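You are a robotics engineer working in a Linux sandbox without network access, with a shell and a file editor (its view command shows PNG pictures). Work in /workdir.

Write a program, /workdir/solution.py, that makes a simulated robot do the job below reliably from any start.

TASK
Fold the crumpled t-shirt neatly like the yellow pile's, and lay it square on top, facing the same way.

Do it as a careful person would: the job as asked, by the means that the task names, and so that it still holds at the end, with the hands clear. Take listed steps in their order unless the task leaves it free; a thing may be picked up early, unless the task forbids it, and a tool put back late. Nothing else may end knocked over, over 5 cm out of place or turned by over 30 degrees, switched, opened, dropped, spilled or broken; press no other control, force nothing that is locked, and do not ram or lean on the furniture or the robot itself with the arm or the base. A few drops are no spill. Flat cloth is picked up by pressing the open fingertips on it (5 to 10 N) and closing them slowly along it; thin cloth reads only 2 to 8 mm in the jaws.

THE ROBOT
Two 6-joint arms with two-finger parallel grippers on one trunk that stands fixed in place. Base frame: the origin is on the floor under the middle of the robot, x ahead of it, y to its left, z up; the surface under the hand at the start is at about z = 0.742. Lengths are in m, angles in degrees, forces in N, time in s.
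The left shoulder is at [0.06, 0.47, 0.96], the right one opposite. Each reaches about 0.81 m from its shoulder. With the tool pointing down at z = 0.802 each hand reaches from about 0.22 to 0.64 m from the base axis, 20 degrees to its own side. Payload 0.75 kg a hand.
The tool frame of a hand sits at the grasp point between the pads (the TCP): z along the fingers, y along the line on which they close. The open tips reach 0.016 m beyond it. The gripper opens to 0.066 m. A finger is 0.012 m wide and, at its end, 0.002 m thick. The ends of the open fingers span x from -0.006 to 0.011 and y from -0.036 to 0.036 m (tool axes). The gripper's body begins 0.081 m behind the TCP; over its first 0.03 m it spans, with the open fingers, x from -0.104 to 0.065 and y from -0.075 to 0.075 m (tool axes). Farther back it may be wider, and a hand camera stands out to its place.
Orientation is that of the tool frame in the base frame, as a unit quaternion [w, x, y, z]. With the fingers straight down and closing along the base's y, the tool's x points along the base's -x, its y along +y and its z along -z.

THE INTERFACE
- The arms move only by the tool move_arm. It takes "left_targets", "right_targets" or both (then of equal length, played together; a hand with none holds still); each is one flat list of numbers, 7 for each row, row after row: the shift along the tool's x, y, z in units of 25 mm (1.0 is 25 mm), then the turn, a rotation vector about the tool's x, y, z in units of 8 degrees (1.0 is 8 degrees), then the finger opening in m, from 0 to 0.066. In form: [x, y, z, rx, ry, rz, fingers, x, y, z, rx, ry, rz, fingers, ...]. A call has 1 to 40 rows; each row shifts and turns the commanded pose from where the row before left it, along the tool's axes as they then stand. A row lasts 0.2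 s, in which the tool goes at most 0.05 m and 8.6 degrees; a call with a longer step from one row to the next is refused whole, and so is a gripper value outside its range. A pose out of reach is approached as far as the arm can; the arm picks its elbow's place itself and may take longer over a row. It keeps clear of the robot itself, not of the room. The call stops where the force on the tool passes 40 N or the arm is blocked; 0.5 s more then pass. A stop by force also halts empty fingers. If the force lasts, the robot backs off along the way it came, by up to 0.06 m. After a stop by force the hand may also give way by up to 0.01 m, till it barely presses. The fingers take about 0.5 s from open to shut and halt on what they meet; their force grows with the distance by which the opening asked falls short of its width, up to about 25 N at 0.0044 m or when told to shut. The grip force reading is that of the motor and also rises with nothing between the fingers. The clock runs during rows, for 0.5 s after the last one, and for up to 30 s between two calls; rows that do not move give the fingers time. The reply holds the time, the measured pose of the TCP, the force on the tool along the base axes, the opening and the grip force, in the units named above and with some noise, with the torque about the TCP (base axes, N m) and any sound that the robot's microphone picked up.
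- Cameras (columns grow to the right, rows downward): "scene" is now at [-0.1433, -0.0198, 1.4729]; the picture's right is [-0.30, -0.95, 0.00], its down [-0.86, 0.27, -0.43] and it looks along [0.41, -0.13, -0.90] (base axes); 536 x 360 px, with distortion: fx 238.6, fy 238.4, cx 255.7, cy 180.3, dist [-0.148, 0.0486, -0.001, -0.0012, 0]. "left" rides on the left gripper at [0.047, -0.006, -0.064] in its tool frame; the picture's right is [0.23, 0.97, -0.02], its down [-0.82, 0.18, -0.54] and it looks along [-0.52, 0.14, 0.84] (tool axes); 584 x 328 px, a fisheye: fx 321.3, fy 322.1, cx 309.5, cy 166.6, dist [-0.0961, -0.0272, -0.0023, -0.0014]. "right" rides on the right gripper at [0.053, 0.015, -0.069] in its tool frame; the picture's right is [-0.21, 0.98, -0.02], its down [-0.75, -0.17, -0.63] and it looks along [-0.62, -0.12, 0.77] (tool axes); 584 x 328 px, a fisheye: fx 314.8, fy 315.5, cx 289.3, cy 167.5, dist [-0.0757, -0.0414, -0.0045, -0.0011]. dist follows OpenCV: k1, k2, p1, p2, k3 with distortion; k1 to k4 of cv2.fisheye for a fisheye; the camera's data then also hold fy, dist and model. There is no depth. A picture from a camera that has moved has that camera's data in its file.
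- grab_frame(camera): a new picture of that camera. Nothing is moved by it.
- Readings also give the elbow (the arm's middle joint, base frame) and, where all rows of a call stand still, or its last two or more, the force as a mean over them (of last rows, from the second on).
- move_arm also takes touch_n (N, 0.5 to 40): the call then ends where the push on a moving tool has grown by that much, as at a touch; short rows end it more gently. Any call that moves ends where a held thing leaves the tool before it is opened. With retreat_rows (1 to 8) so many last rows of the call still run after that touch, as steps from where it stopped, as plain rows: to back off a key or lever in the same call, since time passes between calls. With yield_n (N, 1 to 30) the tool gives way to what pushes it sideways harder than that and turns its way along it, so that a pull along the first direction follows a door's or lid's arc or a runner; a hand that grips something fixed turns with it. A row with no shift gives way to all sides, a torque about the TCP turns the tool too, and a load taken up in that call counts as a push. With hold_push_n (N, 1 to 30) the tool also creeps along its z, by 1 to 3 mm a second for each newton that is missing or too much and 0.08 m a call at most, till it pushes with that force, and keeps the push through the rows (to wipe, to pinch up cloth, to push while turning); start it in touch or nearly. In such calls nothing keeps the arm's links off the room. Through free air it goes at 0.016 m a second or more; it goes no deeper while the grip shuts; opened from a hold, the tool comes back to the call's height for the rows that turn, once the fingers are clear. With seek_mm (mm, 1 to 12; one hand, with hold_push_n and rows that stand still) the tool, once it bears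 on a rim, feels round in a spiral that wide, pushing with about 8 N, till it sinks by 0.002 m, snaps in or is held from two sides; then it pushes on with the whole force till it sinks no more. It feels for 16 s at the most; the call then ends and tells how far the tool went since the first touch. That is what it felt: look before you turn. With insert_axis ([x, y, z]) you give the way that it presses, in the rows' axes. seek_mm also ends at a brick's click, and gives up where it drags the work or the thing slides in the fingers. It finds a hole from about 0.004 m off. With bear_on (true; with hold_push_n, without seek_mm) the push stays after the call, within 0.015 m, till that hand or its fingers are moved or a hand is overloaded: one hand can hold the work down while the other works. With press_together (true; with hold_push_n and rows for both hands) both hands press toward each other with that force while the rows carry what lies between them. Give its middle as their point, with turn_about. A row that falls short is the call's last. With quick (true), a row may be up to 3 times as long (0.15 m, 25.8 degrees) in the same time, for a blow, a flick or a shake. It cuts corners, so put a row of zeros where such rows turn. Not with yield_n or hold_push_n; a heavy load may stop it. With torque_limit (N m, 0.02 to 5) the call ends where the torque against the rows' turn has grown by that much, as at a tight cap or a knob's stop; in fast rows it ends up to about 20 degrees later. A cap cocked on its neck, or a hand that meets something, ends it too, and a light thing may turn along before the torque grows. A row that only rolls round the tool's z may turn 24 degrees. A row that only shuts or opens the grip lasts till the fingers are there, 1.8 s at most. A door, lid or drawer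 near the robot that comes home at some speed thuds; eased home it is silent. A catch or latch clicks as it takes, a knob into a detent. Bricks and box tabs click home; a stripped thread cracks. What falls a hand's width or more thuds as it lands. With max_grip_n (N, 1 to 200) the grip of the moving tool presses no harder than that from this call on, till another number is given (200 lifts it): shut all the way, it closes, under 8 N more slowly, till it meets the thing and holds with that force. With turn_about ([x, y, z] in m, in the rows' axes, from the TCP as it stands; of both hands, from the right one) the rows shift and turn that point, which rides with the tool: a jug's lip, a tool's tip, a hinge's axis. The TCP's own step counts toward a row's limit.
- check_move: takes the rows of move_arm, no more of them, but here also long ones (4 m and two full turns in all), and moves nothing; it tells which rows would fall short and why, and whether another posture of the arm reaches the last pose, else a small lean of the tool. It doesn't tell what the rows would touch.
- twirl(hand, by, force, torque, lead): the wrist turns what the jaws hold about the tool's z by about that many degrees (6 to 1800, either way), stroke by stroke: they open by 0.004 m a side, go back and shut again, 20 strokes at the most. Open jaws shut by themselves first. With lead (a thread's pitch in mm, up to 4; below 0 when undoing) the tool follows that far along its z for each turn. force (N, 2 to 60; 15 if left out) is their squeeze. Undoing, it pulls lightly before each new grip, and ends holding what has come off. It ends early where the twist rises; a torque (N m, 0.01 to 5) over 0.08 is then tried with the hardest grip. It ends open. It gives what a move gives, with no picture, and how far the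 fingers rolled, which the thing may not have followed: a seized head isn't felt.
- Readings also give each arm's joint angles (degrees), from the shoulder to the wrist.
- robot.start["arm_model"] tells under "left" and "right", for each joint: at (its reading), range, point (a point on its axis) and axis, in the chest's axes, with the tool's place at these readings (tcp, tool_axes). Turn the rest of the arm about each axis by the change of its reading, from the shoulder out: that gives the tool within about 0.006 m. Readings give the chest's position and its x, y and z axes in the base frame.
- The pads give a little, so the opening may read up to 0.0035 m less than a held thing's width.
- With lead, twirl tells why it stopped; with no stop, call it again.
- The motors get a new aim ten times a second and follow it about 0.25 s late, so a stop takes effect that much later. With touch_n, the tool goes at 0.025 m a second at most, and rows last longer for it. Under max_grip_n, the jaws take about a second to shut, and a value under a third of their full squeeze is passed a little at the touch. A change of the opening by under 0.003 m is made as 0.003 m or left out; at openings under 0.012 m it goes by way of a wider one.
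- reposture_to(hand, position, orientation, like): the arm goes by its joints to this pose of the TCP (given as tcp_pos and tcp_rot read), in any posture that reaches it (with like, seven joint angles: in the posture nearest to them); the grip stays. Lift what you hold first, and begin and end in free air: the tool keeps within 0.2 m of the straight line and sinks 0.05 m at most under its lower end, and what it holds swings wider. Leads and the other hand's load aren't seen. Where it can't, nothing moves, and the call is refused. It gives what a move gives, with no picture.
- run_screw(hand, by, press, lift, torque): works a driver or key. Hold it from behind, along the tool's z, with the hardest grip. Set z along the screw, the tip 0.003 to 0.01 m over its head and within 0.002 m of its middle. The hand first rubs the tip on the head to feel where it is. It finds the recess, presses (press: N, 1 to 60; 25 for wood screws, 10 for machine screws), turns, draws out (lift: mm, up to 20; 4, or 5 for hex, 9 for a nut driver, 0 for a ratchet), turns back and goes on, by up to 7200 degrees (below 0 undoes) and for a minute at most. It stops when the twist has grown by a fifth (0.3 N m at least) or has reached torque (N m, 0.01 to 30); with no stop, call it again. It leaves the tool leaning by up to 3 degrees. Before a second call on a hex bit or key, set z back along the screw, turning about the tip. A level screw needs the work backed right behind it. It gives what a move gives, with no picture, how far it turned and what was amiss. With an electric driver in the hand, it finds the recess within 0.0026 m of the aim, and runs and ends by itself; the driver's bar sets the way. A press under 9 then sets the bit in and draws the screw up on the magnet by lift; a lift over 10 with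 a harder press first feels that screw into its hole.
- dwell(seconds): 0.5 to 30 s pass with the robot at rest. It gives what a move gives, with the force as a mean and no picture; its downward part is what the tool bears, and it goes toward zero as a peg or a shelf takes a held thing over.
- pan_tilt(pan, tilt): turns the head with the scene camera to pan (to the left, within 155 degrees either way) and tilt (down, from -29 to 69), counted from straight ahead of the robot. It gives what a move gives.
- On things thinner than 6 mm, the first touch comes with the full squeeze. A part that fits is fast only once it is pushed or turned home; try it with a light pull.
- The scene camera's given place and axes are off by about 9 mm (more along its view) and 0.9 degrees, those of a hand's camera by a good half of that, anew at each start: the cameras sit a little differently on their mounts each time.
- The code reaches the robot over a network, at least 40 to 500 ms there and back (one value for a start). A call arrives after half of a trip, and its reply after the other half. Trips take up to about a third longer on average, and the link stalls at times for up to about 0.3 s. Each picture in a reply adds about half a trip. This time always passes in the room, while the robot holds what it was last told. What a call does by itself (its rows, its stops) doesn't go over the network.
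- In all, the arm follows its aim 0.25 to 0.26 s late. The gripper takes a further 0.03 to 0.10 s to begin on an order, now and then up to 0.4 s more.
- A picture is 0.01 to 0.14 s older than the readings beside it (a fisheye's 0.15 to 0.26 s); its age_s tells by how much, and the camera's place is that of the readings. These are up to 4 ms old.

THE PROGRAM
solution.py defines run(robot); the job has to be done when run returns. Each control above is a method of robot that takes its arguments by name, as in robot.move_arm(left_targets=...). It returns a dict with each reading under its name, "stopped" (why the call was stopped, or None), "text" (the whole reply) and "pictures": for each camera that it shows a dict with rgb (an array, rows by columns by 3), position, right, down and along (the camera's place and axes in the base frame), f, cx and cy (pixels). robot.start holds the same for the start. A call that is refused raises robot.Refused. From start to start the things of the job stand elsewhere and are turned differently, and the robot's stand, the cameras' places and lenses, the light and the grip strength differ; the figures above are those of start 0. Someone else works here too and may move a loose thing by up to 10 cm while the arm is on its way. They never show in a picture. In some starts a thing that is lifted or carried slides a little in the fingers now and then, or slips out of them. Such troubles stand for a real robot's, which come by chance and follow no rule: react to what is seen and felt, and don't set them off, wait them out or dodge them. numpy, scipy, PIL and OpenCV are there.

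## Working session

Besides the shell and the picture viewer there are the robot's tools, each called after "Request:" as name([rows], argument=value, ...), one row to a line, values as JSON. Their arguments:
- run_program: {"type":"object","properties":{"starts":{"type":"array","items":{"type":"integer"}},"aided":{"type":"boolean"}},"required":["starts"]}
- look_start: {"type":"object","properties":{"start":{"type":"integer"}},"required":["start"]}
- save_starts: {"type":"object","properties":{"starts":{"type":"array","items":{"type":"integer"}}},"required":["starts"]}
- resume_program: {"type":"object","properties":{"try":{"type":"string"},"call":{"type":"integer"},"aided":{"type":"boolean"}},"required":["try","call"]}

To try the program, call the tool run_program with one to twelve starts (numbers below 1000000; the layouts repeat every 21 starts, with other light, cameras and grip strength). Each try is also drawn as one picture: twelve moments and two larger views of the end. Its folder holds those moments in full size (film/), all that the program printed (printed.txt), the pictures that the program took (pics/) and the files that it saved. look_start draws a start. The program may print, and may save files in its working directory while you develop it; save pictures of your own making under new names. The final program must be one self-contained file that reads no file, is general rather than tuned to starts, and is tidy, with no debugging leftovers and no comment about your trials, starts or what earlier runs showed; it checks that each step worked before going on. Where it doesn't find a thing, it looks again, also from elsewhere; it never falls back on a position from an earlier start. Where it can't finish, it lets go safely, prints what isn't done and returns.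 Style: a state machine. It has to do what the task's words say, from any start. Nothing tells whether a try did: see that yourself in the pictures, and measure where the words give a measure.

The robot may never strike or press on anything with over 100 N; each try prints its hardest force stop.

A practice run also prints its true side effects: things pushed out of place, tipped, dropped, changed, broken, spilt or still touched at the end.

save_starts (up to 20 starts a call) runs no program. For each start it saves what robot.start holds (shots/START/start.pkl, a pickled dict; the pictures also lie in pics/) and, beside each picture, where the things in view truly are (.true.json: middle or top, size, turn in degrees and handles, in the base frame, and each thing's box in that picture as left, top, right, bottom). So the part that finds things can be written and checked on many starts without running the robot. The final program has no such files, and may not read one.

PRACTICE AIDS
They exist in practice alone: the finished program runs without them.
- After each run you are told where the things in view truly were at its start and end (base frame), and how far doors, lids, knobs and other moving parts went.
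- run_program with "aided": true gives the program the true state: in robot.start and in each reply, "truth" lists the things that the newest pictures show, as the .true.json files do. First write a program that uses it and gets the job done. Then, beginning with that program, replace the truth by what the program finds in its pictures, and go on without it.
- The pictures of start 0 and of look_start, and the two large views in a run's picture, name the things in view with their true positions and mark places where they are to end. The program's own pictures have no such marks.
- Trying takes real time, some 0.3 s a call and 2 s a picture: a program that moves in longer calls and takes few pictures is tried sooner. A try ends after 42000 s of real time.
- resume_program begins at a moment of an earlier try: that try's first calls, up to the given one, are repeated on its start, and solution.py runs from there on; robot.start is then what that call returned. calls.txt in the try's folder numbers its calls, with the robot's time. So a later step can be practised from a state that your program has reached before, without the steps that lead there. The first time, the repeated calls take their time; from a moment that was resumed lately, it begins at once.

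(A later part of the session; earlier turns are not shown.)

```bash
cd /workdir; cat src/50_job.py
```

```text
# ---------------------------------------------------------------- the job

# Ways of laying down cloth that hangs from both hands: (distance ahead of where the hands end, height).
DRAPE = [(0.361, 0.34), (0.285, 0.294), (0.171, 0.23), (0.076, 0.129), (0.0, 0.013)]
ZIGZAG = ([(0.20, 0.36, 0.0, 8), (-0.025, 0.39)],
          [(-0.01, 0.35), (0.08, 0.27, 0.0, 4), (0.238, 0.212, 0.015, 10)],
          [(0.165, 0.18, 0.005, 6), (0.11, 0.128), (0.05, 0.078), (0.0, 0.07)])
DOUBLE_OVER = [(0.23, 0.265), (0.22, 0.225), (0.14, 0.14), (0.05, 0.06), (0.0, 0.022)]
LONG_DRAPE = [(0.425, 0.46), (0.42, 0.39), (0.23, 0.26), (0.11, 0.14), (0.025, 0.03), (0.0, 0.014)]

# Where the halved shirt is pinched, from its panel's right corner at the waist (toward the collar, to its left).
CREASE = {LEFT: np.array([0.018, -0.004]), RIGHT: np.array([0.146, 0.004])}
CREASE_PITCH, CREASE_OPENING = {LEFT: 0, RIGHT: -26}, 0.052
BOTH_HALVES = 0.0046                            # the least thickness of a pinch that holds them
CREASE_ALLOWANCE = np.array([0.004, 0.016])     # for the cloth that spreads beyond the pinches when they open

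OPENING_PLACE = Frame((0.355, 0.16), -20)       # of the corners that the shirt is first spread by
HALVING_PLACE = Frame((0.398, 0.230), -70)      # of the halved shirt's waist
WORK_PLACE = Frame((0.378, -0.127), -14)        # of the pile while both hands have to reach it
DROP_PLACE = (0.40, 0.17)                       # of a shirt that has to be begun afresh
STAND_CLEARANCE = 0.205                         # nearer than this x, the grown pile could touch the robot's stand
OUT, BACK = "out", "back"                       # the ways of the pile, to its work place and home

HEAD_POSES = [(-5, 50), (-12, 55), (3, 46)]
FREE_YAW = {LEFT: -40.0, RIGHT: 45.0}
MOST_SWING = 75         # with the line between the hands turned farther, the arms would meet
MOST_STEPS, MOST_SURVEYS, MOST_PUSHES, MOST_FOLDS = 130, 7, 12, 3


class Job:
    """The state machine: each state is a method that does one step and returns the next state."""

    def __init__(self, robot):
        self.bench = Bench(robot)
        self.visits = collections.Counter()
        self.stretched = False  # whether the shirt has just been laid out between opposite corners
        self.spreads = 0        # how often in a row it has been laid out flat
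        self.halved = False     # whether it has been folded in half
        self.takes = 0          # how often its crease has been pinched since, each time gathering more cloth
        self.ridged = False     # whether it lies on the pile as the fingers left it
        self.folds = 0          # how often it has been laid on the pile
        self.grips = None       # where the next step takes the cloth
        self.crease = None      # where that is on the halved shirt, from its middle
        self.home = None        # where the pile belongs
        self.pile_away = False
        self.pushes = collections.Counter()     # how often in a row it has been pushed the same way

    def run(self):
        state = self.survey
        while state:
            self.visits[state.__name__] += 1
            try:
                if self.visits.total() > MOST_STEPS:
                    raise Failure("it took too many steps")
                state = state()
            except Setback as setback:
                print(f"{state.__name__}: {setback}")
                state = self.survey if isinstance(setback, Lost) else self.recover
            except Failure as failure:
                state = self.give_up(failure)

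    @property
    def free_y(self):
        """The table is free to the left of this line."""
        return float(np.clip(self.home.corners[:, 1].max(), -0.17, -0.10))

    def recover(self):
        self.bench.set_down()
        return self.assess if self.bench.cam and self.home else self.survey

    def give_up(self, reason):
        """Lets go, puts the pile back if it can, and tells what isn't done."""
        bench = self.bench
        with contextlib.suppress(Setback, Failure):
            bench.set_down()
            bench.look()
            while self.pile_away and bench.find_pile():
                self.return_pile()
        with contextlib.suppress(Setback):
            bench.let_go()
            bench.park()
        if not bench.load:
            print(f"Not done: the shirt does not lie folded on the pile ({reason}).")
        if self.pile_away:
            print(f"Not done: the pile is not back in its place ({reason}).")

    # Looking

    def survey(self):
        """Turns the head to a new place, calibrates its camera and finds the pile."""
        bench = self.bench
        if self.visits["survey"] > MOST_SURVEYS:
            raise Failure("the shirt and the pile were not found")
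        bench.set_down()
        pan, tilt = HEAD_POSES[(self.visits["survey"] - 1) % len(HEAD_POSES)]
        bench.calibrate(pan, tilt)
        if self.home:
            return self.assess
        bench.look()
        if not bench.find_pile():
            raise Lost("the pile is not in view")
        return self.feel_table

    def feel_table(self):
        """Feels how high the table is, at a bare place."""
        bench = self.bench
        shirt = bench.beside_pile()
        if shirt is None:
            raise Lost("the loose shirt is not in view")
        bare = np.array([(0.40, 0.36), (0.30, 0.40), (0.52, 0.38), (0.36, 0.05)])
        bench.table_z = bench.touch(LEFT, bare[np.maximum(shirt.depth(bare), -0.08).argmin()], 0.025, -0.025)
        bench.find_pile()
        self.home = bench.pile
        return self.assess

    def assess(self):
        """Looks at what the last step has left and chooses the next one."""
        bench, last_pile = self.bench, self.bench.pile
        bench.look()
        pile_shows = bench.find_pile()
        shirt = bench.beside_pile(0.013 if self.halved else 0.006)
        if bench.load and pile_shows:
            return self.return_pile
        if shirt is None and self.visits["fold_onto_pile"] and (not bench.load or self.visits["survey"] > 2):
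            bench.pile = last_pile
            return self.inspect
        if shirt is None:
            raise Lost("the loose shirt is not in view")
        state = pile_shows and self.halved and self.plan_side_folds(shirt)
        if not state and (self.pile_away or not pile_shows) and bench.pile.gap(shirt.outline).min() < 0.04:
            return self.clear_pile
        if not pile_shows:
            raise Lost("the pile is not in view")
        if not self.pile_away and not bench.pile.within(self.home, 0.025, 12):
            self.home = bench.pile
        if state:
            return state
        self.halved = False
        return self.return_pile if self.pile_away else self.plan_half_fold(shirt) or self.plan_unfolding(shirt)

    # Unfolding

    def plan_pair(self, shirt, left, right):
        """Chooses a grip for each hand at these places or close by. Tells whether both can be taken."""
        swing, self.grips = across(left, right).facing, {}
        if abs(swing) > MOST_SWING:
            return False
        for hand, place in zip(HANDS, (left, right)):
            grips = (self.bench.grip(hand, xy, FREE_YAW[hand] + swing) for xy in shirt.places_near(place))
            self.grips[hand] = next((grip for grip in grips if grip is not None), None)
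        return all(grip is not None for grip in self.grips.values()) and apart(*self.grips.values()) > 0.15

    def plan_unfolding(self, shirt):
        """Takes the hem or the cuffs if both hands can reach them, else one hand draws the shirt out."""
        bench, hem = self.bench, None if shirt.heaped else shirt.hem()
        stretched, self.stretched = self.stretched, False
        untried = [xy for xy in shirt.corners() if all(apart(xy, place) > 0.07 for place in bench.let_go_at)]
        pairs, state = [], self.spread_by_corners
        if hem and self.spreads < 4:
            # Taken by a far hem the shirt turns over, by a near one it keeps its face.
            pairs, state = [hem[::-1]] if shirt.flat and not shirt.sun else [hem[::-1], hem], self.spread_by_hem
        elif stretched and untried and not shirt.heaped:
            # Between a cuff and the opposite end of the hem the other cuff shows, nearer to the second of them.
            cuff = shirt.corner_near(max(bench.let_go_at, key=lambda place: apart(place, untried[0])))
            pairs = [(cuff, untried[0]), (untried[0], cuff)]
        elif shirt.heaped and self.visits["spread_by_corners"] < 3 and not self.visits["spread_by_hem"]:
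            pairs = [shirt.side_corners()]
        if any(self.plan_pair(shirt, *pair) for pair in pairs):
            return state
        places = ([shirt.right_cuff(hem)] if hem else []) + untried + [shirt.centre]
        for hand, state in ((LEFT, self.draw_out), (RIGHT, self.fetch)):
            for xy in itertools.chain.from_iterable(map(shirt.places_near, places)):
                self.grips = {hand: bench.grip(hand, xy)}
                if self.grips[hand] is not None:
                    return state
        raise Failure("the shirt lies out of reach")

    def lay_out(self, end, span, way, opening=0.04):
        self.bench.pinch(self.grips)
        self.bench.lay(end, span, way)
        self.bench.let_go(opening)
        return self.assess

    def spread_by_corners(self):
        """Lifts the shirt by a corner on each side, draws the two apart and lays it down."""
        return self.lay_out(OPENING_PLACE, 0.41, DRAPE)

    def spread_by_hem(self):
        """Hangs the shirt from both ends of its hem and lays it out flat, with the collar ahead."""
        self.spreads += 1
        return self.lay_out(Frame((0.295, self.free_y + 0.31), -15), 0.268, LONG_DRAPE)

    def fetch(self):
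        """Lifts the shirt with one hand and sets it down on the free part of the table."""
        bench, (hand,) = self.bench, self.grips
        self.halved = False
        bench.pinch(self.grips)
        lifted, yaw = changed(bench.arms.goal[hand], z=bench.table_z + 0.36), bearing(hand, DROP_PLACE)
        bench.carry({hand: [lifted, bench.over(DROP_PLACE, 0.42, yaw), bench.over(DROP_PLACE, 0.08, yaw)]})
        bench.let_go()
        return self.assess

    def draw_out(self):
        """Hangs the shirt from one corner and trails it along the table, so that the opposite corner lies farthest."""
        bench = self.bench
        self.spreads = 0
        bench.pinch(self.grips)
        lifted = changed(bench.arms.goal[LEFT], z=bench.table_z + 0.1)
        bench.carry({LEFT: [lifted, bench.over((0.44, self.free_y + 0.06), 0.52, -55)]}, speed=0.22)
        bench.carry({LEFT: [bench.over((0.44, self.free_y + 0.55), 0.04, -55)]}, speed=0.22)
        return self.stretch

    def stretch(self):
        """Takes the trailing corner as well and lays the shirt out between the two."""
        bench = self.bench
        bench.look()
        held, shirt = bench.arms.tip(LEFT)[:2], bench.beside_pile()
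        grip = shirt and bench.grip(RIGHT, shirt.far_end(held), FREE_YAW[RIGHT])
        if grip is None or apart(grip, held) < 0.2:
            raise Setback("the trailing corner can't be taken")
        self.grips = {RIGHT: grip}
        self.lay_out(OPENING_PLACE, apart(grip, held), DRAPE)
        self.stretched = True
        return self.assess

    # Folding

    def plan_half_fold(self, shirt):
        waist = shirt.waist(0.97 * self.bench.pile.size[0])
        if waist is None:
            return None
        pleated, hem = np.ptp(shirt.sun.local(shirt.outline)[:, 1]) < 0.95 * SLEEVE_SPAN, shirt.hem()
        if pleated and self.spreads < 2 and hem and self.plan_pair(shirt, *hem):
            return self.spread_by_hem
        facing = across(*waist).facing
        yaws = {LEFT: facing - 90, RIGHT: facing + 90}
        self.grips = {hand: self.bench.grip(hand, xy, yaws[hand]) for hand, xy in zip(HANDS, waist)}
        if abs(facing) < 50 and all(grip is not None and abs(grip[3] - yaws[hand]) < 32 for hand, grip in self.grips.items()):
            return self.fold_in_half

    def fold_in_half(self):
        """Lifts the shirt by its waist and lays it down with the collar's half on top."""
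        self.lay_out(HALVING_PLACE, apart(*self.grips.values()) + 0.008, DOUBLE_OVER, opening=0.03)
        self.halved, self.spreads, self.takes = True, 0, 0
        return self.assess

    def plan_side_folds(self, shirt):
        pile = self.bench.pile
        panel = shirt.halved(pile.size[1])
        if panel is None:
            return None
        self.crease = {hand: CREASE[hand] - panel.size / 2 for hand in HANDS}
        self.grips = {hand: self.bench.grip(hand, panel.place(self.crease[hand]), panel.facing, CREASE_PITCH[hand], CREASE_OPENING)
                      for hand in HANDS}
        if all(grip is not None and abs(grip[3] - panel.facing) < 32 for grip in self.grips.values()):
            return self.take_crease if self.pile_arrived(OUT) else self.bring_pile

    def take_crease(self):
        """Pinches the halved shirt at both ends of its right crease. The third time, a thin pinch has to do."""
        bench = self.bench
        self.takes += 1
        bench.pinch(self.grips)
        if bench.arms.thickness(RIGHT) < BOTH_HALVES and self.takes < 3:
            bench.misses[RIGHT] += 1
            raise Setback("a pinch took the upper half only")
        return self.fold_onto_pile

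    def fold_onto_pile(self):
        """Lifts the shirt by that crease, so that its right side falls behind it, and lays it on the pile over its left side."""
        bench = self.bench
        self.halved, self.ridged = False, True
        allowance = CREASE_ALLOWANCE * (1 if self.takes == 1 else 1.6)
        end = across(*(bench.pile.place(self.crease[hand] + allowance) for hand in HANDS))
        bench.lay(end, apart(*self.grips.values()) + 0.008, *ZIGZAG, right_pitch=-8)
        bench.let_go(0.03)
        self.folds += 1
        return self.inspect

    def smooth(self):
        """Flattens the ridge that the pinches have left, by opening the fingers on it at three places."""
        bench, pile, path = self.bench, self.bench.pile, []
        for ahead in (0.27, -0.06, -0.38):
            low = bench.over(pile.place(pile.size * [ahead, -0.35]), PILE_HEIGHT + 0.016, pile.facing, 0, 0.013)
            opened = changed(low, xy=low[:2] + 0.006 * direction(pile.facing - 90), opening=0.035)
            path += [changed(low, z=low[2] + 0.055), low, low, low, opened, opened, changed(opened, z=low[2] + 0.055)]
        bench.go({RIGHT: [changed(path[0], z=bench.table_z + 0.15)]}, **BRISK)
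        bench.go({RIGHT: path}, leeway=0.02)
        return self.inspect

    def inspect(self):
        """Checks that the shirt lies square on the pile, before the pile goes back and after."""
        bench = self.bench
        bench.look()
        top, pile = bench.on_pile(), bench.pile
        disorder = bench.disorder(top)
        neat = disorder < 1
        if not neat and (self.folds < MOST_FOLDS or disorder == np.inf):
            print("inspect: the shirt does not lie square on the pile")
            return self.clear_pile
        room_to_spread = -pile.local(top.outline)[:, 1].min() < (pile.size[1] + LEEWAY) / 2
        ridged, self.ridged = self.ridged, False
        if ridged and room_to_spread:
            return self.smooth
        if self.pile_away:
            mark = top.mark() or pile
            bench.load = Frame(mark.local(pile.centre), pile.facing - mark.facing)
            return self.return_pile
        print("The shirt lies folded on the pile." if neat else "Not done: the shirt lies on the pile, but not square.")
        return None

    def clear_pile(self):
        """Chooses where to take the shirt off the pile, or away from it."""
        bench, pile = self.bench, self.bench.pile
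        bench.load = None
        shirt = bench.beside_pile()
        beside = [(xy, 0.0) for xy in sorted(shirt.corners() if shirt else [], key=pile.gap)[::-1] if pile.gap(xy) > 0.04]
        on_top = pile.place(0.05 * direction(120 * (self.visits["clear_pile"] - 1)))
        for (xy, height), hand in itertools.product(beside + [(on_top, PILE_HEIGHT + 0.006)], (RIGHT, LEFT)):
            grip = bench.grip(hand, xy)
            if grip is not None:
                self.grips = {hand: changed(grip, z=grip[2] + height)}
                return self.fetch
        raise Failure("the shirt lies out of reach")

    # Moving the pile

    def pile_goal(self, way):
        facing = np.clip(self.bench.pile.facing, WORK_PLACE.facing - 3, WORK_PLACE.facing + 3)
        clearance = np.clip(STAND_CLEARANCE - self.home.corners[:, 0].min(), 0, 0.02)
        return Frame(self.home.centre + [clearance, 0], self.home.facing) if way == BACK else Frame(WORK_PLACE.centre, facing)

    def pile_arrived(self, way):
        """Whether the pile is near enough to its goal; after many pushes, less near will do."""
        slack = np.clip((self.pushes[way] + 1) / 4, 1, 2)
        return self.bench.pile.within(self.pile_goal(way), slack * 0.015, slack * 8)

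    def slide_pile(self, way):
        self.pile_away, self.pushes = True, collections.Counter({way: self.pushes[way] + 1})
        if self.pushes[way] > MOST_PUSHES:
            raise Failure("the pile doesn't go where it is pushed")
        self.bench.push_pile(next_push(self.bench.pile, self.pile_goal(way), WORK_PLACE.centre[1]))

    def bring_pile(self):
        """Slides the pile to where both hands reach it."""
        self.slide_pile(OUT)
        return self.assess if self.pile_arrived(OUT) else self.bring_pile

    def return_pile(self):
        """Slides the pile back to its place."""
        if not self.pile_arrived(BACK):
            self.slide_pile(BACK)
            return self.return_pile
        self.pile_away = False
        return self.inspect if self.bench.load else self.assess


def run(robot):
    Job(robot).run()
```

```bash
cd /workdir; cat src/40_bench.py; cat src/35_push.py
```

```text
# ---------------------------------------------------------------- looking, touching, pinching

ROUGH_TABLE_Z, PILE_HEIGHT, FOLDED_HEIGHT = 0.742, 0.04, 0.028
PARKED = {LEFT: waypoint((0.27, 0.52), 1.04, 0, 0, WIDE), RIGHT: waypoint((0.27, -0.60), 1.06, 0, 0, WIDE)}
SIGHTING_PLACES = [{LEFT: (0.30, 0.38), RIGHT: (0.32, -0.48)}, {LEFT: (0.55, 0.33), RIGHT: (0.30, -0.22)},
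                   {LEFT: (0.42, 0.30), RIGHT: (0.35, -0.03)}, {LEFT: (0.45, 0.10), RIGHT: (0.52, -0.25)},
                   {LEFT: (0.29, 0.10), RIGHT: (0.58, -0.48)}]
LEEWAY = 0.025          # between the edges of the folded shirt and those of the pile
PINCH_PRESS = 6
PINCH_ROLLS = (0, -5, 5, 0, -9, 9)      # a tilted hand touches with one fingertip only: each miss tries the next
BRISK = {"speed": 0.4, "quick": True}


class Bench:
    """The robot at the table: what it has measured there and its basic handling of cloth."""

    def __init__(self, robot):
        self.robot, self.arms = robot, Arms(robot)
        self.cam = self.pile = None
        self.table_z = ROUGH_TABLE_Z
        self.misses = dict.fromkeys(HANDS, 0)
        self.let_go_at = []     # where the hands last opened
        self.skew = 0.0         # how far the right hand's fingertips are turned from where they are read
        self.load = None        # with the shirt on the pile: the pile's frame as seen from that shirt's mark

    def picture(self):
        picture = self.robot.grab_frame(camera="scene")["pictures"]["scene"]
        return {**(self.cam or picture), "rgb": picture["rgb"]}

    def over(self, xy, height, yaw, pitch=0.0, opening=SHUT, roll=0.0):
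        return waypoint(xy, self.table_z + height, yaw, pitch, opening, roll)

    def grip(self, hand, xy, yaw=None, pitch=0.0, opening=0.035):
        """The open fingertips set on the table at a place, or None if the hand can't do that."""
        if STAND_EDGE - 0.02 < xy[0] < STAND_EDGE:
            xy = (STAND_EDGE, xy[1])
        pose = stance(hand, at(xy, self.table_z), yaw, pitch)
        return pose and self.over(xy, 0, *pose, opening)

    def go(self, paths, leeway=0.0, **options):
        """Follows the paths; leeway is how far short of their ends the arms' reach may leave the hands."""
        arms = self.arms
        if not arms.move(paths, **options):
            short = max(np.linalg.norm(arms.tip(hand) - path[-1][:3]) for hand, path in paths.items())
            if arms.reading["stopped"] or short > leeway:
                raise Setback(f"a move fell short ({arms.reading['stopped'] or 'out of reach'})")

    def carry(self, paths, speed=0.15):
        self.go(paths, leeway=0.07, speed=speed, smooth=True)
        if not all(self.arms.holds(hand) for hand in paths):
            raise Setback("the cloth slipped out of the fingers")

    def park(self):
        """Takes the open hands out of the camera's way."""
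        arms, goal = self.arms, self.arms.goal
        paths = {hand: [changed(goal[hand], z=max(goal[hand][2], self.table_z + 0.14)), changed(PARKED[hand], opening=goal[hand][5])]
                 for hand in HANDS if goal[hand][5] != SHUT and np.linalg.norm(goal[hand][:3] - PARKED[hand][:3]) > 0.01}
        if paths and not arms.move(paths, **BRISK):
            for hand, path in paths.items():
                if arms.tip(hand)[2] < self.table_z + 0.1:
                    raise Setback("a hand did not rise")
                arms.reposture(hand, path[-1])

    def look(self):
        self.park()
        self.cam = self.picture()

    def find_pile(self):
        """Finds the pile in the last picture, near where it should be. Tells whether it shows."""
        if self.load:
            top = self.on_pile()
            mark = top and top.mark()
            if not mark:
                return self.disorder(top) < 1
            piles = [Box(mark.place(self.load.centre), mark.facing + self.load.facing, self.pile.size)]
        else:
            piles = find_piles(TopView(self.cam, self.table_z + PILE_HEIGHT))
        piles = [pile for pile in piles if not self.pile or pile.within(self.pile, 0.25, 60)]
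        self.pile = piles[0] if piles else self.pile
        return bool(piles)

    def beside_pile(self, thickness=0.006):
        """The shirt that the last picture shows beside the pile, or None."""
        view = TopView(self.cam, self.table_z + thickness)
        pieces = view.cloth(leave_out=grown(self.pile.cover(view, self.table_z, self.table_z + PILE_HEIGHT), 2))
        return Shirt(view, pieces[0]) if pieces and area_of(pieces[0]) > 0.1 * SHIRT_AREA else None

    def on_pile(self):
        """The cloth at the pile's place, as the last picture shows it at the height of a shirt laid on top."""
        view = TopView(self.cam, self.table_z + PILE_HEIGHT + FOLDED_HEIGHT)
        shirts = [Shirt(view, piece) for piece in view.cloth()]
        return max(shirts, key=lambda shirt: shirt.depth(self.pile.centre)[0], default=None)

    def disorder(self, top):
        """How far the shirt on the pile overhangs, lies off its middle or is turned, as a share of what is allowed."""
        if top is None or not (top.sun or self.load) or self.beside_pile():
            return np.inf
        pile, mark = self.pile, top.mark() or self.pile
        overhang = -depth_map(pile.cover(top.view, self.table_z, self.table_z + 1.5 * PILE_HEIGHT))(top.outline).min()
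        worst = max(overhang / LEEWAY, np.abs(pile.local(mark.centre)).max() / LEEWAY, abs(wrap(mark.facing - pile.facing)) / 8)
        # Once the pile has been pushed with the shirt on it, its place is known less well.
        return worst / 1.6 if self.load else worst

    def calibrate(self, pan, tilt):
        """Turns the head and shows the fingertips to its camera at several places to find its true pose."""
        self.cam = None
        self.arms.send(HANDS, self.robot.pan_tilt, pan=pan, tilt=tilt)
        self.arms.offset = {hand: np.zeros(2) for hand in HANDS}
        self.park()
        empty, sightings = self.picture(), []
        for places in SIGHTING_PLACES:
            self.go({hand: [self.over(xy, 0.115, 0, 0, WIDE)] for hand, xy in places.items()})
            cam = self.picture()
            for hand in HANDS:
                pos, rot = self.arms.read_pose(hand)
                shift = find_fingers(cam, empty["rgb"], pos, rot, self.arms.width(hand))
                if shift is not None:
                    sightings.append((hand, self.arms.tip(hand), project(cam, self.arms.tip(hand)) + shift))
        if min(sum(s[0] == hand for s in sightings) for hand in HANDS) < 3:
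            raise Lost("the fingertips were not seen")
        cam, offset, misfit = fit_camera(empty, sightings)
        if misfit > 2:
            raise Lost("the fingertips' sightings don't agree")
        self.cam, self.arms.offset = cam, offset

    def touch(self, hand, xy, highest, lowest):
        """The height of what lies at a place, by two touches that agree."""
        pose = stance(hand, at(xy, self.table_z + lowest))
        if pose is None:
            raise Setback("a place to touch is out of reach")
        self.go({hand: [self.over(xy, highest + 0.06, *pose, 0.03), self.over(xy, highest, *pose, 0.03)]})
        heights = [np.inf]
        for _ in range(8):
            if self.arms.move({hand: [self.over(xy, lowest, *pose, 0.03)]}, touch_n=4):
                break
            heights.append(self.arms.tip(hand)[2])
            if abs(heights[-1] - heights[-2]) < 0.0015:
                return heights[-1]
        raise Setback("nothing was felt where a surface should be")

    def pinch(self, grips):
        """Presses the open fingertips on the cloth at a waypoint for each hand, and shuts them along it."""
        arms = self.arms
        grips = {hand: changed(grip, roll=SIDE[hand] * PINCH_ROLLS[self.misses[hand] % len(PINCH_ROLLS)])
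                 for hand, grip in grips.items()}

        def above(hand, lift, correction=(0, 0)):
            grip = grips[hand]
            lower_tip = grip[5] / 2 * abs(tool_pose(hand, grip)[1][2, 1])
            return changed(grip, xy=grip[:2] + correction, z=grip[2] + lower_tip + lift)

        self.go({hand: [above(hand, 0.10)] for hand in grips}, **BRISK)
        self.go({hand: [above(hand, 0.03)] for hand in grips})
        lag = {hand: np.clip(above(hand, 0.03)[:3] - arms.tip(hand), -0.02, 0.02) for hand in grips}
        skid = {hand: 0.003 * direction(bearing(hand, grips[hand])) for hand in grips}
        self.go({hand: [above(hand, 0.003 + lag[hand][2], lag[hand][:2] - skid[hand])] for hand in grips}, speed=0.08)
        still = {hand: arms.goal[hand] for hand in grips}
        shut = {hand: changed(still[hand], opening=SHUT) for hand in grips}
        arms.play([still, still, still, shut, shut, shut], hold_push_n=PINCH_PRESS)
        arms.resume_from_readings(list(grips))
        self.go({hand: [changed(shut[hand], xy=grips[hand], z=arms.goal[hand][2] + 0.04)] for hand in grips}, speed=0.11)
        for hand in grips:
            self.misses[hand] += not arms.holds(hand)
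        if not all(arms.holds(hand) for hand in grips):
            raise Setback("a pinch came up empty")

    def pull(self):
        """How hard cloth draws the two hands together."""
        arms = self.arms
        return (arms.force(RIGHT) - arms.force(LEFT)) @ unit(arms.tip(LEFT) - arms.tip(RIGHT)) / 2

    def lay(self, end, span, *legs, right_pitch=0.0):
        """Lifts cloth that both hands hold and lays it down.

        The hands stay a span apart across the frame `end`, or less if the cloth is taut before that.
        Each leg gives distances ahead of that frame with heights, and may give the left hand a lead and a pitch.
        """
        grips = dict(self.arms.goal)
        swing = wrap(end.facing - across(grips[LEFT], grips[RIGHT]).facing)
        width = min(span, apart(*grips.values()) + 0.04)

        def point(hand, ahead, height, lead=0.0, pitch=0.0):
            place, pitch = ([ahead + lead, width / 2], pitch) if hand == LEFT else ([ahead, -width / 2], right_pitch)
            return self.over(end.place(place), height, grips[hand][3] + swing, pitch)

        self.carry({hand: [point(hand, *legs[0][0])] for hand in HANDS}, speed=0.18)
        while width < span and self.pull() < 7:
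            width = min(span, width + 0.04)
            self.carry({hand: [point(hand, *legs[0][0])] for hand in HANDS})
        for leg in legs:
            self.carry({hand: [point(hand, *place) for place in leg] for hand in HANDS})

    def push_pile(self, push):
        """Slides the pile with the flanks of the right hand's open fingers, and learns how askew they are."""
        if push.length > 0.22:
            push = Push(push.box, push.after(0.45))
        middle = push.fingers(0.5)
        half_turns = round((bearing(RIGHT, middle.centre) - middle.facing) / 180)
        skew = self.skew + 2 * np.sin(np.radians(push.toward))
        # An arm that pushes away from its shoulder sags as it goes, and has little room to lean.
        heights, speed = (np.full(9, 0.014), 0.12) if push.toward else (np.linspace(0.009, 0.02, 9), 0.08)

        def point(share, gap, height):
            fingers = push.fingers(share, gap)
            room = min(apart(fingers.centre, SHOULDER[RIGHT]) - 0.225, fingers.centre[0] - 0.28)
            lean = FINGER_TAPER if push.toward else np.clip(np.degrees(room / (WRIST_TO_TCP + TIP)), 0, FINGER_TAPER)
            return self.over(fingers.centre, height, fingers.facing - skew + 180 * half_turns, lean * (-1) ** half_turns, WIDE)

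        self.go({RIGHT: [point(0, 0.028, 0.16)]}, **BRISK)
        self.go({RIGHT: [point(0, 0.028, 0.01)]}, leeway=0.02)
        self.pile = push.end
        self.go({RIGHT: [point(i / 8, 0, height) for i, height in enumerate(heights)]}, leeway=0.05, speed=speed, smooth=True)
        self.go({RIGHT: [point(1, 0.02, heights[-1]), point(1, 0.025, 0.15)]}, leeway=0.02)
        self.look()
        if not self.find_pile():
            raise Setback("the pile was not seen after a push")
        self.skew = np.clip(self.skew + 0.7 * wrap(self.pile.facing - push.end.facing), -9, 9)

    def withdraw(self, hands, opening=None):
        """Draws hands back along their fingers."""
        goal = self.arms.goal
        clear = {hand: goal[hand][:3] - 0.07 * tool_pose(hand, goal[hand])[1][:, 2] for hand in hands}
        self.go({hand: [changed(goal[hand], opening=opening),
                        changed(goal[hand], xy=clear[hand], z=clear[hand][2], opening=opening)] for hand in hands})

    def let_go(self, opening=0.04):
        shut = [hand for hand in HANDS if self.arms.goal[hand][5] == SHUT]
        if shut:
            self.let_go_at = [self.arms.goal[hand] for hand in shut]
            self.withdraw(shut, opening)

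    def set_down(self):
        """Lowers cloth that hangs from the hands onto the free part of the table, and lets go."""
        goal = self.arms.goal
        high = [hand for hand in HANDS if goal[hand][5] == SHUT and goal[hand][2] > self.table_z + 0.16]
        if any(self.arms.holds(hand) for hand in high):
            middle = np.mean([goal[hand][:2] for hand in high], axis=0)
            shift = np.clip(middle, (0.42, 0.08), (0.48, 0.15)) - middle
            self.arms.move({hand: [changed(goal[hand], xy=goal[hand][:2] + shift, z=self.table_z + 0.08)] for hand in high})
        self.let_go()


# ---------------------------------------------------------------- sliding the pile

class Push:
    """A steady push by the right hand's two fingertips on one side of a box, which takes it to another frame."""

    def __init__(self, box, goal):
        self.box, self.end = box, Box(goal.centre, goal.facing, box.size)
        self.turn = wrap(goal.facing - box.facing)
        way = Frame(box.centre, box.facing + self.turn / 2).local(goal.centre)
        self.length, self.toward = max(np.linalg.norm(way), 1e-4), 90 * round(heading(way) / 90)
        drift = np.radians(heading(way) - self.toward)
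        self.depth = box.size[self.toward // 90 % 2] / 2 + 0.005
        # The table's friction has its line of action between the fingertips, so the box stays square to them.
        lever = box.size.prod() / 7 * np.radians(self.turn) / self.length
        self.offset = -self.depth * np.tan(drift) - lever / np.cos(drift)
        self.strain = max(abs(drift) / np.radians(11), abs(self.offset) / 0.035)

    def after(self, share):
        """The box's frame after a share of the way."""
        centre = self.box.centre + share * turn2((share - 1) * self.turn / 2) @ (self.end.centre - self.box.centre)
        return Frame(centre, self.box.facing + share * self.turn)

    def fingers(self, share, gap=0.0):
        """The fingertips' frame after a share of the way, a gap short of the box."""
        box = self.after(share)
        frame = Frame(box.centre, box.facing + self.toward)
        return Frame(frame.place([-self.depth - gap, self.offset]), frame.facing)

    def cost(self):
        ends = np.array([self.fingers(0, 0.025).centre, self.fingers(1, 0.02).centre])
        beyond = max(0, STAND_EDGE + 0.03 - ends[:, 0].min(), np.linalg.norm(ends - SHOULDER[RIGHT][:2], axis=1).max() - 0.61)
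        return 1 + 2 * self.length + 1.2 * self.strain ** 4 + 150 * beyond


def next_push(box, goal, leftmost):
    """The first of the one or two pushes that take a box close to a goal most surely."""
    def cost(first):
        return first.cost() + Push(first.end, goal).cost()

    near = [Frame(goal.centre + 0.008 * direction(a), goal.facing + turn) for a in range(0, 360, 45) for turn in (-4, -2, 0, 2, 4)]
    single = min((Push(box, stop) for stop in near), key=Push.cost)
    low, high = np.sort([box.centre, goal.centre], axis=0)
    low, high = low - [0.015, 0.06], np.minimum(high + 0.06, [1, max(high[1], leftmost) + 0.01])
    middle = goal.facing + wrap(box.facing - goal.facing) / 2
    firsts = [Push(box, Frame((x, y), middle + turn)) for turn in range(-35, 36, 7)
              for x in np.arange(low[0], high[0], 0.012) for y in np.arange(low[1], high[1], 0.02)]
    first = min((push for push in firsts if push.strain < 1), key=cost, default=single)
    if Push(box, goal).cost() < min(single.cost() + 0.3, cost(first)):
        return Push(box, goal)
    return single if single.cost() < cost(first) else first
```

```bash
cd /workdir; for s in 3 6; do echo == $s; grep -n -B6 -A2 "out of reach" runs/052_start$s/log.txt | cut -c1-420 | head -60; done
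```

```text
== 3
136-  #54 t=91.5 w=1213 rows=1  
137-       l goal [  0.749   0.187   1.078 -60.      0.   ] err [-21. -48. -24.] F [-3.9, -7.8, -0.5] M [0.1, -0.08, 0.05] w 0.0015 32.7 J [26, 47, 0, 36, 1, 36, -37]
138-       r goal [ 0.639 -0.114  1.078 55.     0.   ] err [-10.  27. -30.] F [7.4, 11.7, 1.5] M [-0.02, -0.12, 0.03] w 0.0063 25.9 J [34, 42, 0, 36, 1, 58, -24]
139-  #55 t=95.7 w=1311 rows=18  
140-       l goal [  0.41    0.311   0.751 -60.      0.   ] err [-15. -35.  -0.] F [-5.7, -18.3, 0.8] M [0.15, -0.15, -0.28] w 0.0016 33.0 J [29, 28, 0, 112, 3, 40, -36]
141-       r goal [ 0.3    0.009  0.751 55.     0.   ] err [ 3. 19. 10.] F [8.0, 20.1, 0.3] M [-0.06, -0.25, 0.11] w 0.0061 25.8 J [64, 51, 0, 65, 0, 61, 8]
142:  #56 t=98.4 w=1375 rows=3  ["left hand out of reach, approached as far as the arm can: row 1 (row 1: the arm can't take that pose from this posture; short by 0.0 m and 7.0 degrees)"]
143-       l goal [  0.41    0.311   0.821 -60.      0.   ] err [-34. -64. -71.] F [-1.0, -0.2, 0.0] M [0.01, -0.02, -0.01] w 0.0394 0.1 J [34, 28, 0, 112, 5, 39, -36]
144-       r goal [ 0.3    0.009  0.821 55.     0.   ] err [ -1.  -2. -77.] F [-0.4, -0.8, 0.2] M [0.0, -0.03, -0.04] w 0.04 0.1 J [63, 52, 0, 66, 0, 63, 8]
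145:spread_by_corners: a move fell short (out of reach)
146-STATE recover call 56 wall 1375
147-STATE assess call 56 wall 1375
--
221-  #85 t=151.3 w=2051 rows=1  
222-       l goal [  0.764   0.229   1.078 -45.      0.   ] err [-12. -38. -27.] F [2.9, -7.1, 0.4] M [0.13, 0.07, -0.04] w 0.0019 33.2 J [22, 48, 0, 35, 2, 36, -27]
223-       r goal [ 0.624 -0.156  1.078 25.     0.   ] err [-10.  26. -28.] F [7.2, 8.4, 1.7] M [0.0, -0.07, 0.04] w 0.0036 33.4 J [31, 40, 0, 36, 0, 70, 4]
224-  #86 t=155.5 w=2100 rows=18  
225-       l goal [  0.425   0.353   0.751 -45.      0.   ] err [ -7. -30.  -3.] F [-3.5, -13.2, 0.9] M [0.03, 0.01, -0.28] w 0.0019 33.2 J [22, 29, 0, 111, 2, 39, -28]
226-       r goal [ 0.285 -0.033  0.751 25.     0.   ] err [-2. 13.  5.] F [5.7, 12.9, -0.1] M [-0.2, -0.13, 0.02] w 0.0036 33.2 J [63, 43, 0, 82, 0, 54, 37]
227:  #87 t=158.2 w=2132 rows=3  ["left hand out of reach, approached as far as the arm can: row 1 (row 1: the arm can't take that pose from this posture; short by 0.0 m and 5.0 degrees)"]
228-       l goal [  0.425   0.353   0.821 -45.      0.   ] err [-19. -55. -73.] F [-1.2, 0.8, 0.5] M [0.02, -0.02, -0.04] w 0.04 0.0 J [25, 29, 0, 112, 4, 40, -28]
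229-       r goal [ 0.285 -0.033  0.821 25.     0.   ] err [ -6.  -0. -75.] F [0.4, 1.0, 0.6] M [-0.03, -0.03, -0.05] w 0.0394 0.1 J [63, 43, 0, 83, 0, 55, 37]
230:spread_by_corners: a move fell short (out of reach)
231-STATE recover call 87 wall 2132
232-STATE assess call 87 wall 2132
== 6
68-  #31 t=47.0 w=393 rows=1  
69-       l goal [  0.764   0.229   1.087 -60.      0.   ] err [-12. -42. -32.] F [2.1, -6.8, 0.3] M [0.09, -0.02, 0.0] w 0.0038 32.7 J [22, 49, 0, 32, 0, 38, -40]
70-       r goal [ 0.624 -0.156  1.087 25.     0.   ] err [ -7.  23. -24.] F [7.3, 7.6, 1.0] M [0.0, -0.0, -0.05] w 0.0032 32.9 J [32, 40, 0, 34, 0, 70, 5]
71-  #32 t=51.4 w=513 rows=18  
72-       l goal [  0.425   0.353   0.76  -60.      0.   ] err [ -9. -23.   1.] F [-1.6, -9.1, 2.8] M [0.06, -0.11, -0.16] w 0.0026 33.1 J [21, 27, 0, 112, 1, 42, -42]
73-       r goal [ 0.285 -0.033  0.76  25.     0.   ] err [-1.  7.  4.] F [3.0, 7.8, 0.2] M [-0.14, 0.02, -0.06] w 0.0032 33.3 J [64, 42, 0, 81, 0, 56, 38]
74:  #33 t=53.7 w=573 rows=3  ["left hand out of reach, approached as far as the arm can: row 1 (row 1: the arm can't take that pose from this posture; short by 0.0 m and 3.0 degrees)", "right hand out of reach, approached as far as the arm can: row 1 (row 1: the arm can't take that pose from this posture; short by 0.0 m and 3.0 degrees)"]
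75-       l goal [  0.425   0.353   0.83  -60.      0.   ] err [-14. -32. -69.] F [-0.8, 0.9, 0.3] M [-0.0, -0.01, -0.03] w 0.0397 0.1 J [23, 27, 0, 112, 2, 42, -42]
76-       r goal [ 0.285 -0.033  0.83  25.     0.   ] err [ -0.  10. -66.] F [0.1, -0.5, 0.8] M [-0.04, 0.0, 0.0] w 0.0403 0.2 J [64, 42, 0, 81, 0, 54, 38]
77:spread_by_corners: a move fell short (out of reach)
78-STATE recover call 33 wall 573
79-STATE assess call 33 wall 573
```

```bash
cd /workdir; grep -n "withdraw" src/*.py dev/wrap.py dev/x3.py dev/x4.py; cat dev/ed.py; cat dev/fin.py; cat dev/sum.sh; cat dev/build.sh; cat dev/x4.py; cat dev/x3.py; cat dev/last.sh
```

```text
src/40_bench.py:219:    def withdraw(self, hands, opening=None):
src/40_bench.py:230:            self.withdraw(shut, opening)
def sub(path, old, new):
    path='/workdir/'+path; s=open(path).read(); assert s.count(old)==1, (path, old, s.count(old)); open(path,'w').write(s.replace(old,new))
def cut(path, start, stop, new):
    path='/workdir/'+path; s=open(path).read(); assert s.count(start)==1,(start,s.count(start)); i=s.index(start); j=s.index(stop,i+1) if stop else len(s); open(path,'w').write(s[:i]+new+s[j:])
H,A,K,C,B,J=('src/00_head.py','src/10_arms.py','src/20_camera.py','src/30_cloth.py','src/40_bench.py','src/50_job.py')
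# fin.py RUN [s:i ...] : the packet at the last inspection before the pile goes home (or given pictures)
import sys; sys.path.insert(0,'/workdir/dev')
from env import *
run=sys.argv[1]; res=float(os.environ.get('RES',0.0009)); ims=[]
def patch(cam,F,z,hu=0.16,hv=0.14):
    u,v=np.meshgrid(np.arange(hu,-hu,-res),np.arange(hv,-hv,-res),indexing='ij'); P=F.place(np.stack([u,v],-1))
    uv=project(cam,np.dstack([P,np.full(u.shape,z)])).astype(np.float32); im=cv2.remap(np.ascontiguousarray(cam['rgb'][...,::-1]),uv[...,0],uv[...,1],cv2.INTER_CUBIC)
    im=np.clip(im*(230/np.percentile(im,99)),0,255).astype(np.uint8); eye=cam['position']
    def px(p,h):
        q=F.local(eye[:2]+(np.atleast_2d(p)-eye[:2])*(eye[2]-z)/(eye[2]-h)); return np.round(np.stack([(hv-q[:,1])/res,(hu-q[:,0])/res],1)).astype(np.int32)
    return im,px
todo=[tuple(a.split(':')) for a in sys.argv[2:] if ':' in a]
if 'only' not in sys.argv:
  for d in sorted(glob.glob(f'runs/{run}_start*'),key=lambda d:int(d.split('start')[1])):
    ev=pickle.load(open(d+'/ev.pkl','rb')); I=[i for i,e in enumerate(ev) if e['kind']=='pic' and 'inspect' in e['who'] and e['memo']['pile_away']]
    if I: todo.append((d.split('start')[1],I[-1]))
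for s,i in todo:
    e=pickle.load(open(f'runs/{run}_start{s}/ev.pkl','rb'))[int(i)]; P=Box(*e['pile'])
    im,px=patch(e['cam'],P,e['zt']+0.06); cv2.polylines(im,[px(P.corners,e['zt']+0.055)],True,(255,255,255),1,cv2.LINE_AA)
    for t in e['truth'] or []:
        if 'own_corners' in t: print(s,'corners',np.round(P.local(np.array(t['corners'])[:,:2])*1000).astype(int).tolist(),'neck',P.local(t['neck'][:2]),'c',P.local(t['centre'][:2]),'h',round(t['top_z']-e['zt']-0.042,3),t['lies_open'])
    lab(im,f'{s}:{i}#{e["n"]}'); ims.append(im)
sheet(ims,int(os.environ.get('COLS',5)),'m1.png')
#!/bin/bash
# sum.sh RUN : state sequences and messages
cd /workdir; date
for d in $(ls -dv runs/$1_start*); do echo "== ${d##*start}: $(grep -E '^STATE' $d/log.txt | awk '$2!="assess"{printf "%s ",$2}')"; grep -vE '^(STATE|  )' $d/log.txt | grep -v "pile: stop" | cut -c1-200; done
#!/bin/bash
# build.sh [experiment.py ...] : src + experiment + logging wrapper
cd /workdir; cat src/*.py "$@" dev/wrap.py > solution.py; python3 -m py_compile solution.py
LIMITS = dict(draw_out=4, fold_onto_pile=1, clear_pile=0, recover=8, spread_by_hem=5, spread_by_corners=5)
_r0 = run
def run(robot):
    key = which(robot)
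    print('KEY', key)
    if key in (3, 5, 8, 13):
        pu = Job.plan_unfolding
        def once(s, shirt):
            Job.plan_unfolding = pu; s.grips = {LEFT: s.bench.grip(LEFT, shirt.centre)}; return s.fetch
        Job.plan_unfolding = once
    _r0(robot)
LIMITS = dict(smooth=0, clear_pile=0, recover=2, return_pile=0)
Job.give_up = lambda s, r: None
_c0 = Bench.carry
def carry(s, *a, **k):
    _c0(s, *a, **k); s.picture(); t = truth_of(s, 'yellow souv')
    if t: print('CLOTH', np.round((np.array(t[0]['own_corners'] + [t[0]['centre']]) - s.arms.tip(RIGHT)) * 1000).astype(int).tolist())
Bench.carry = carry
cd /workdir; date; d=$(ls -d runs/* | tail -1); echo $d; cut -c1-150 $d/log.txt | grep -A5 hold_push | grep -v "^  #"; grep -vE "^(  |STATE)" $d/log.txt
```

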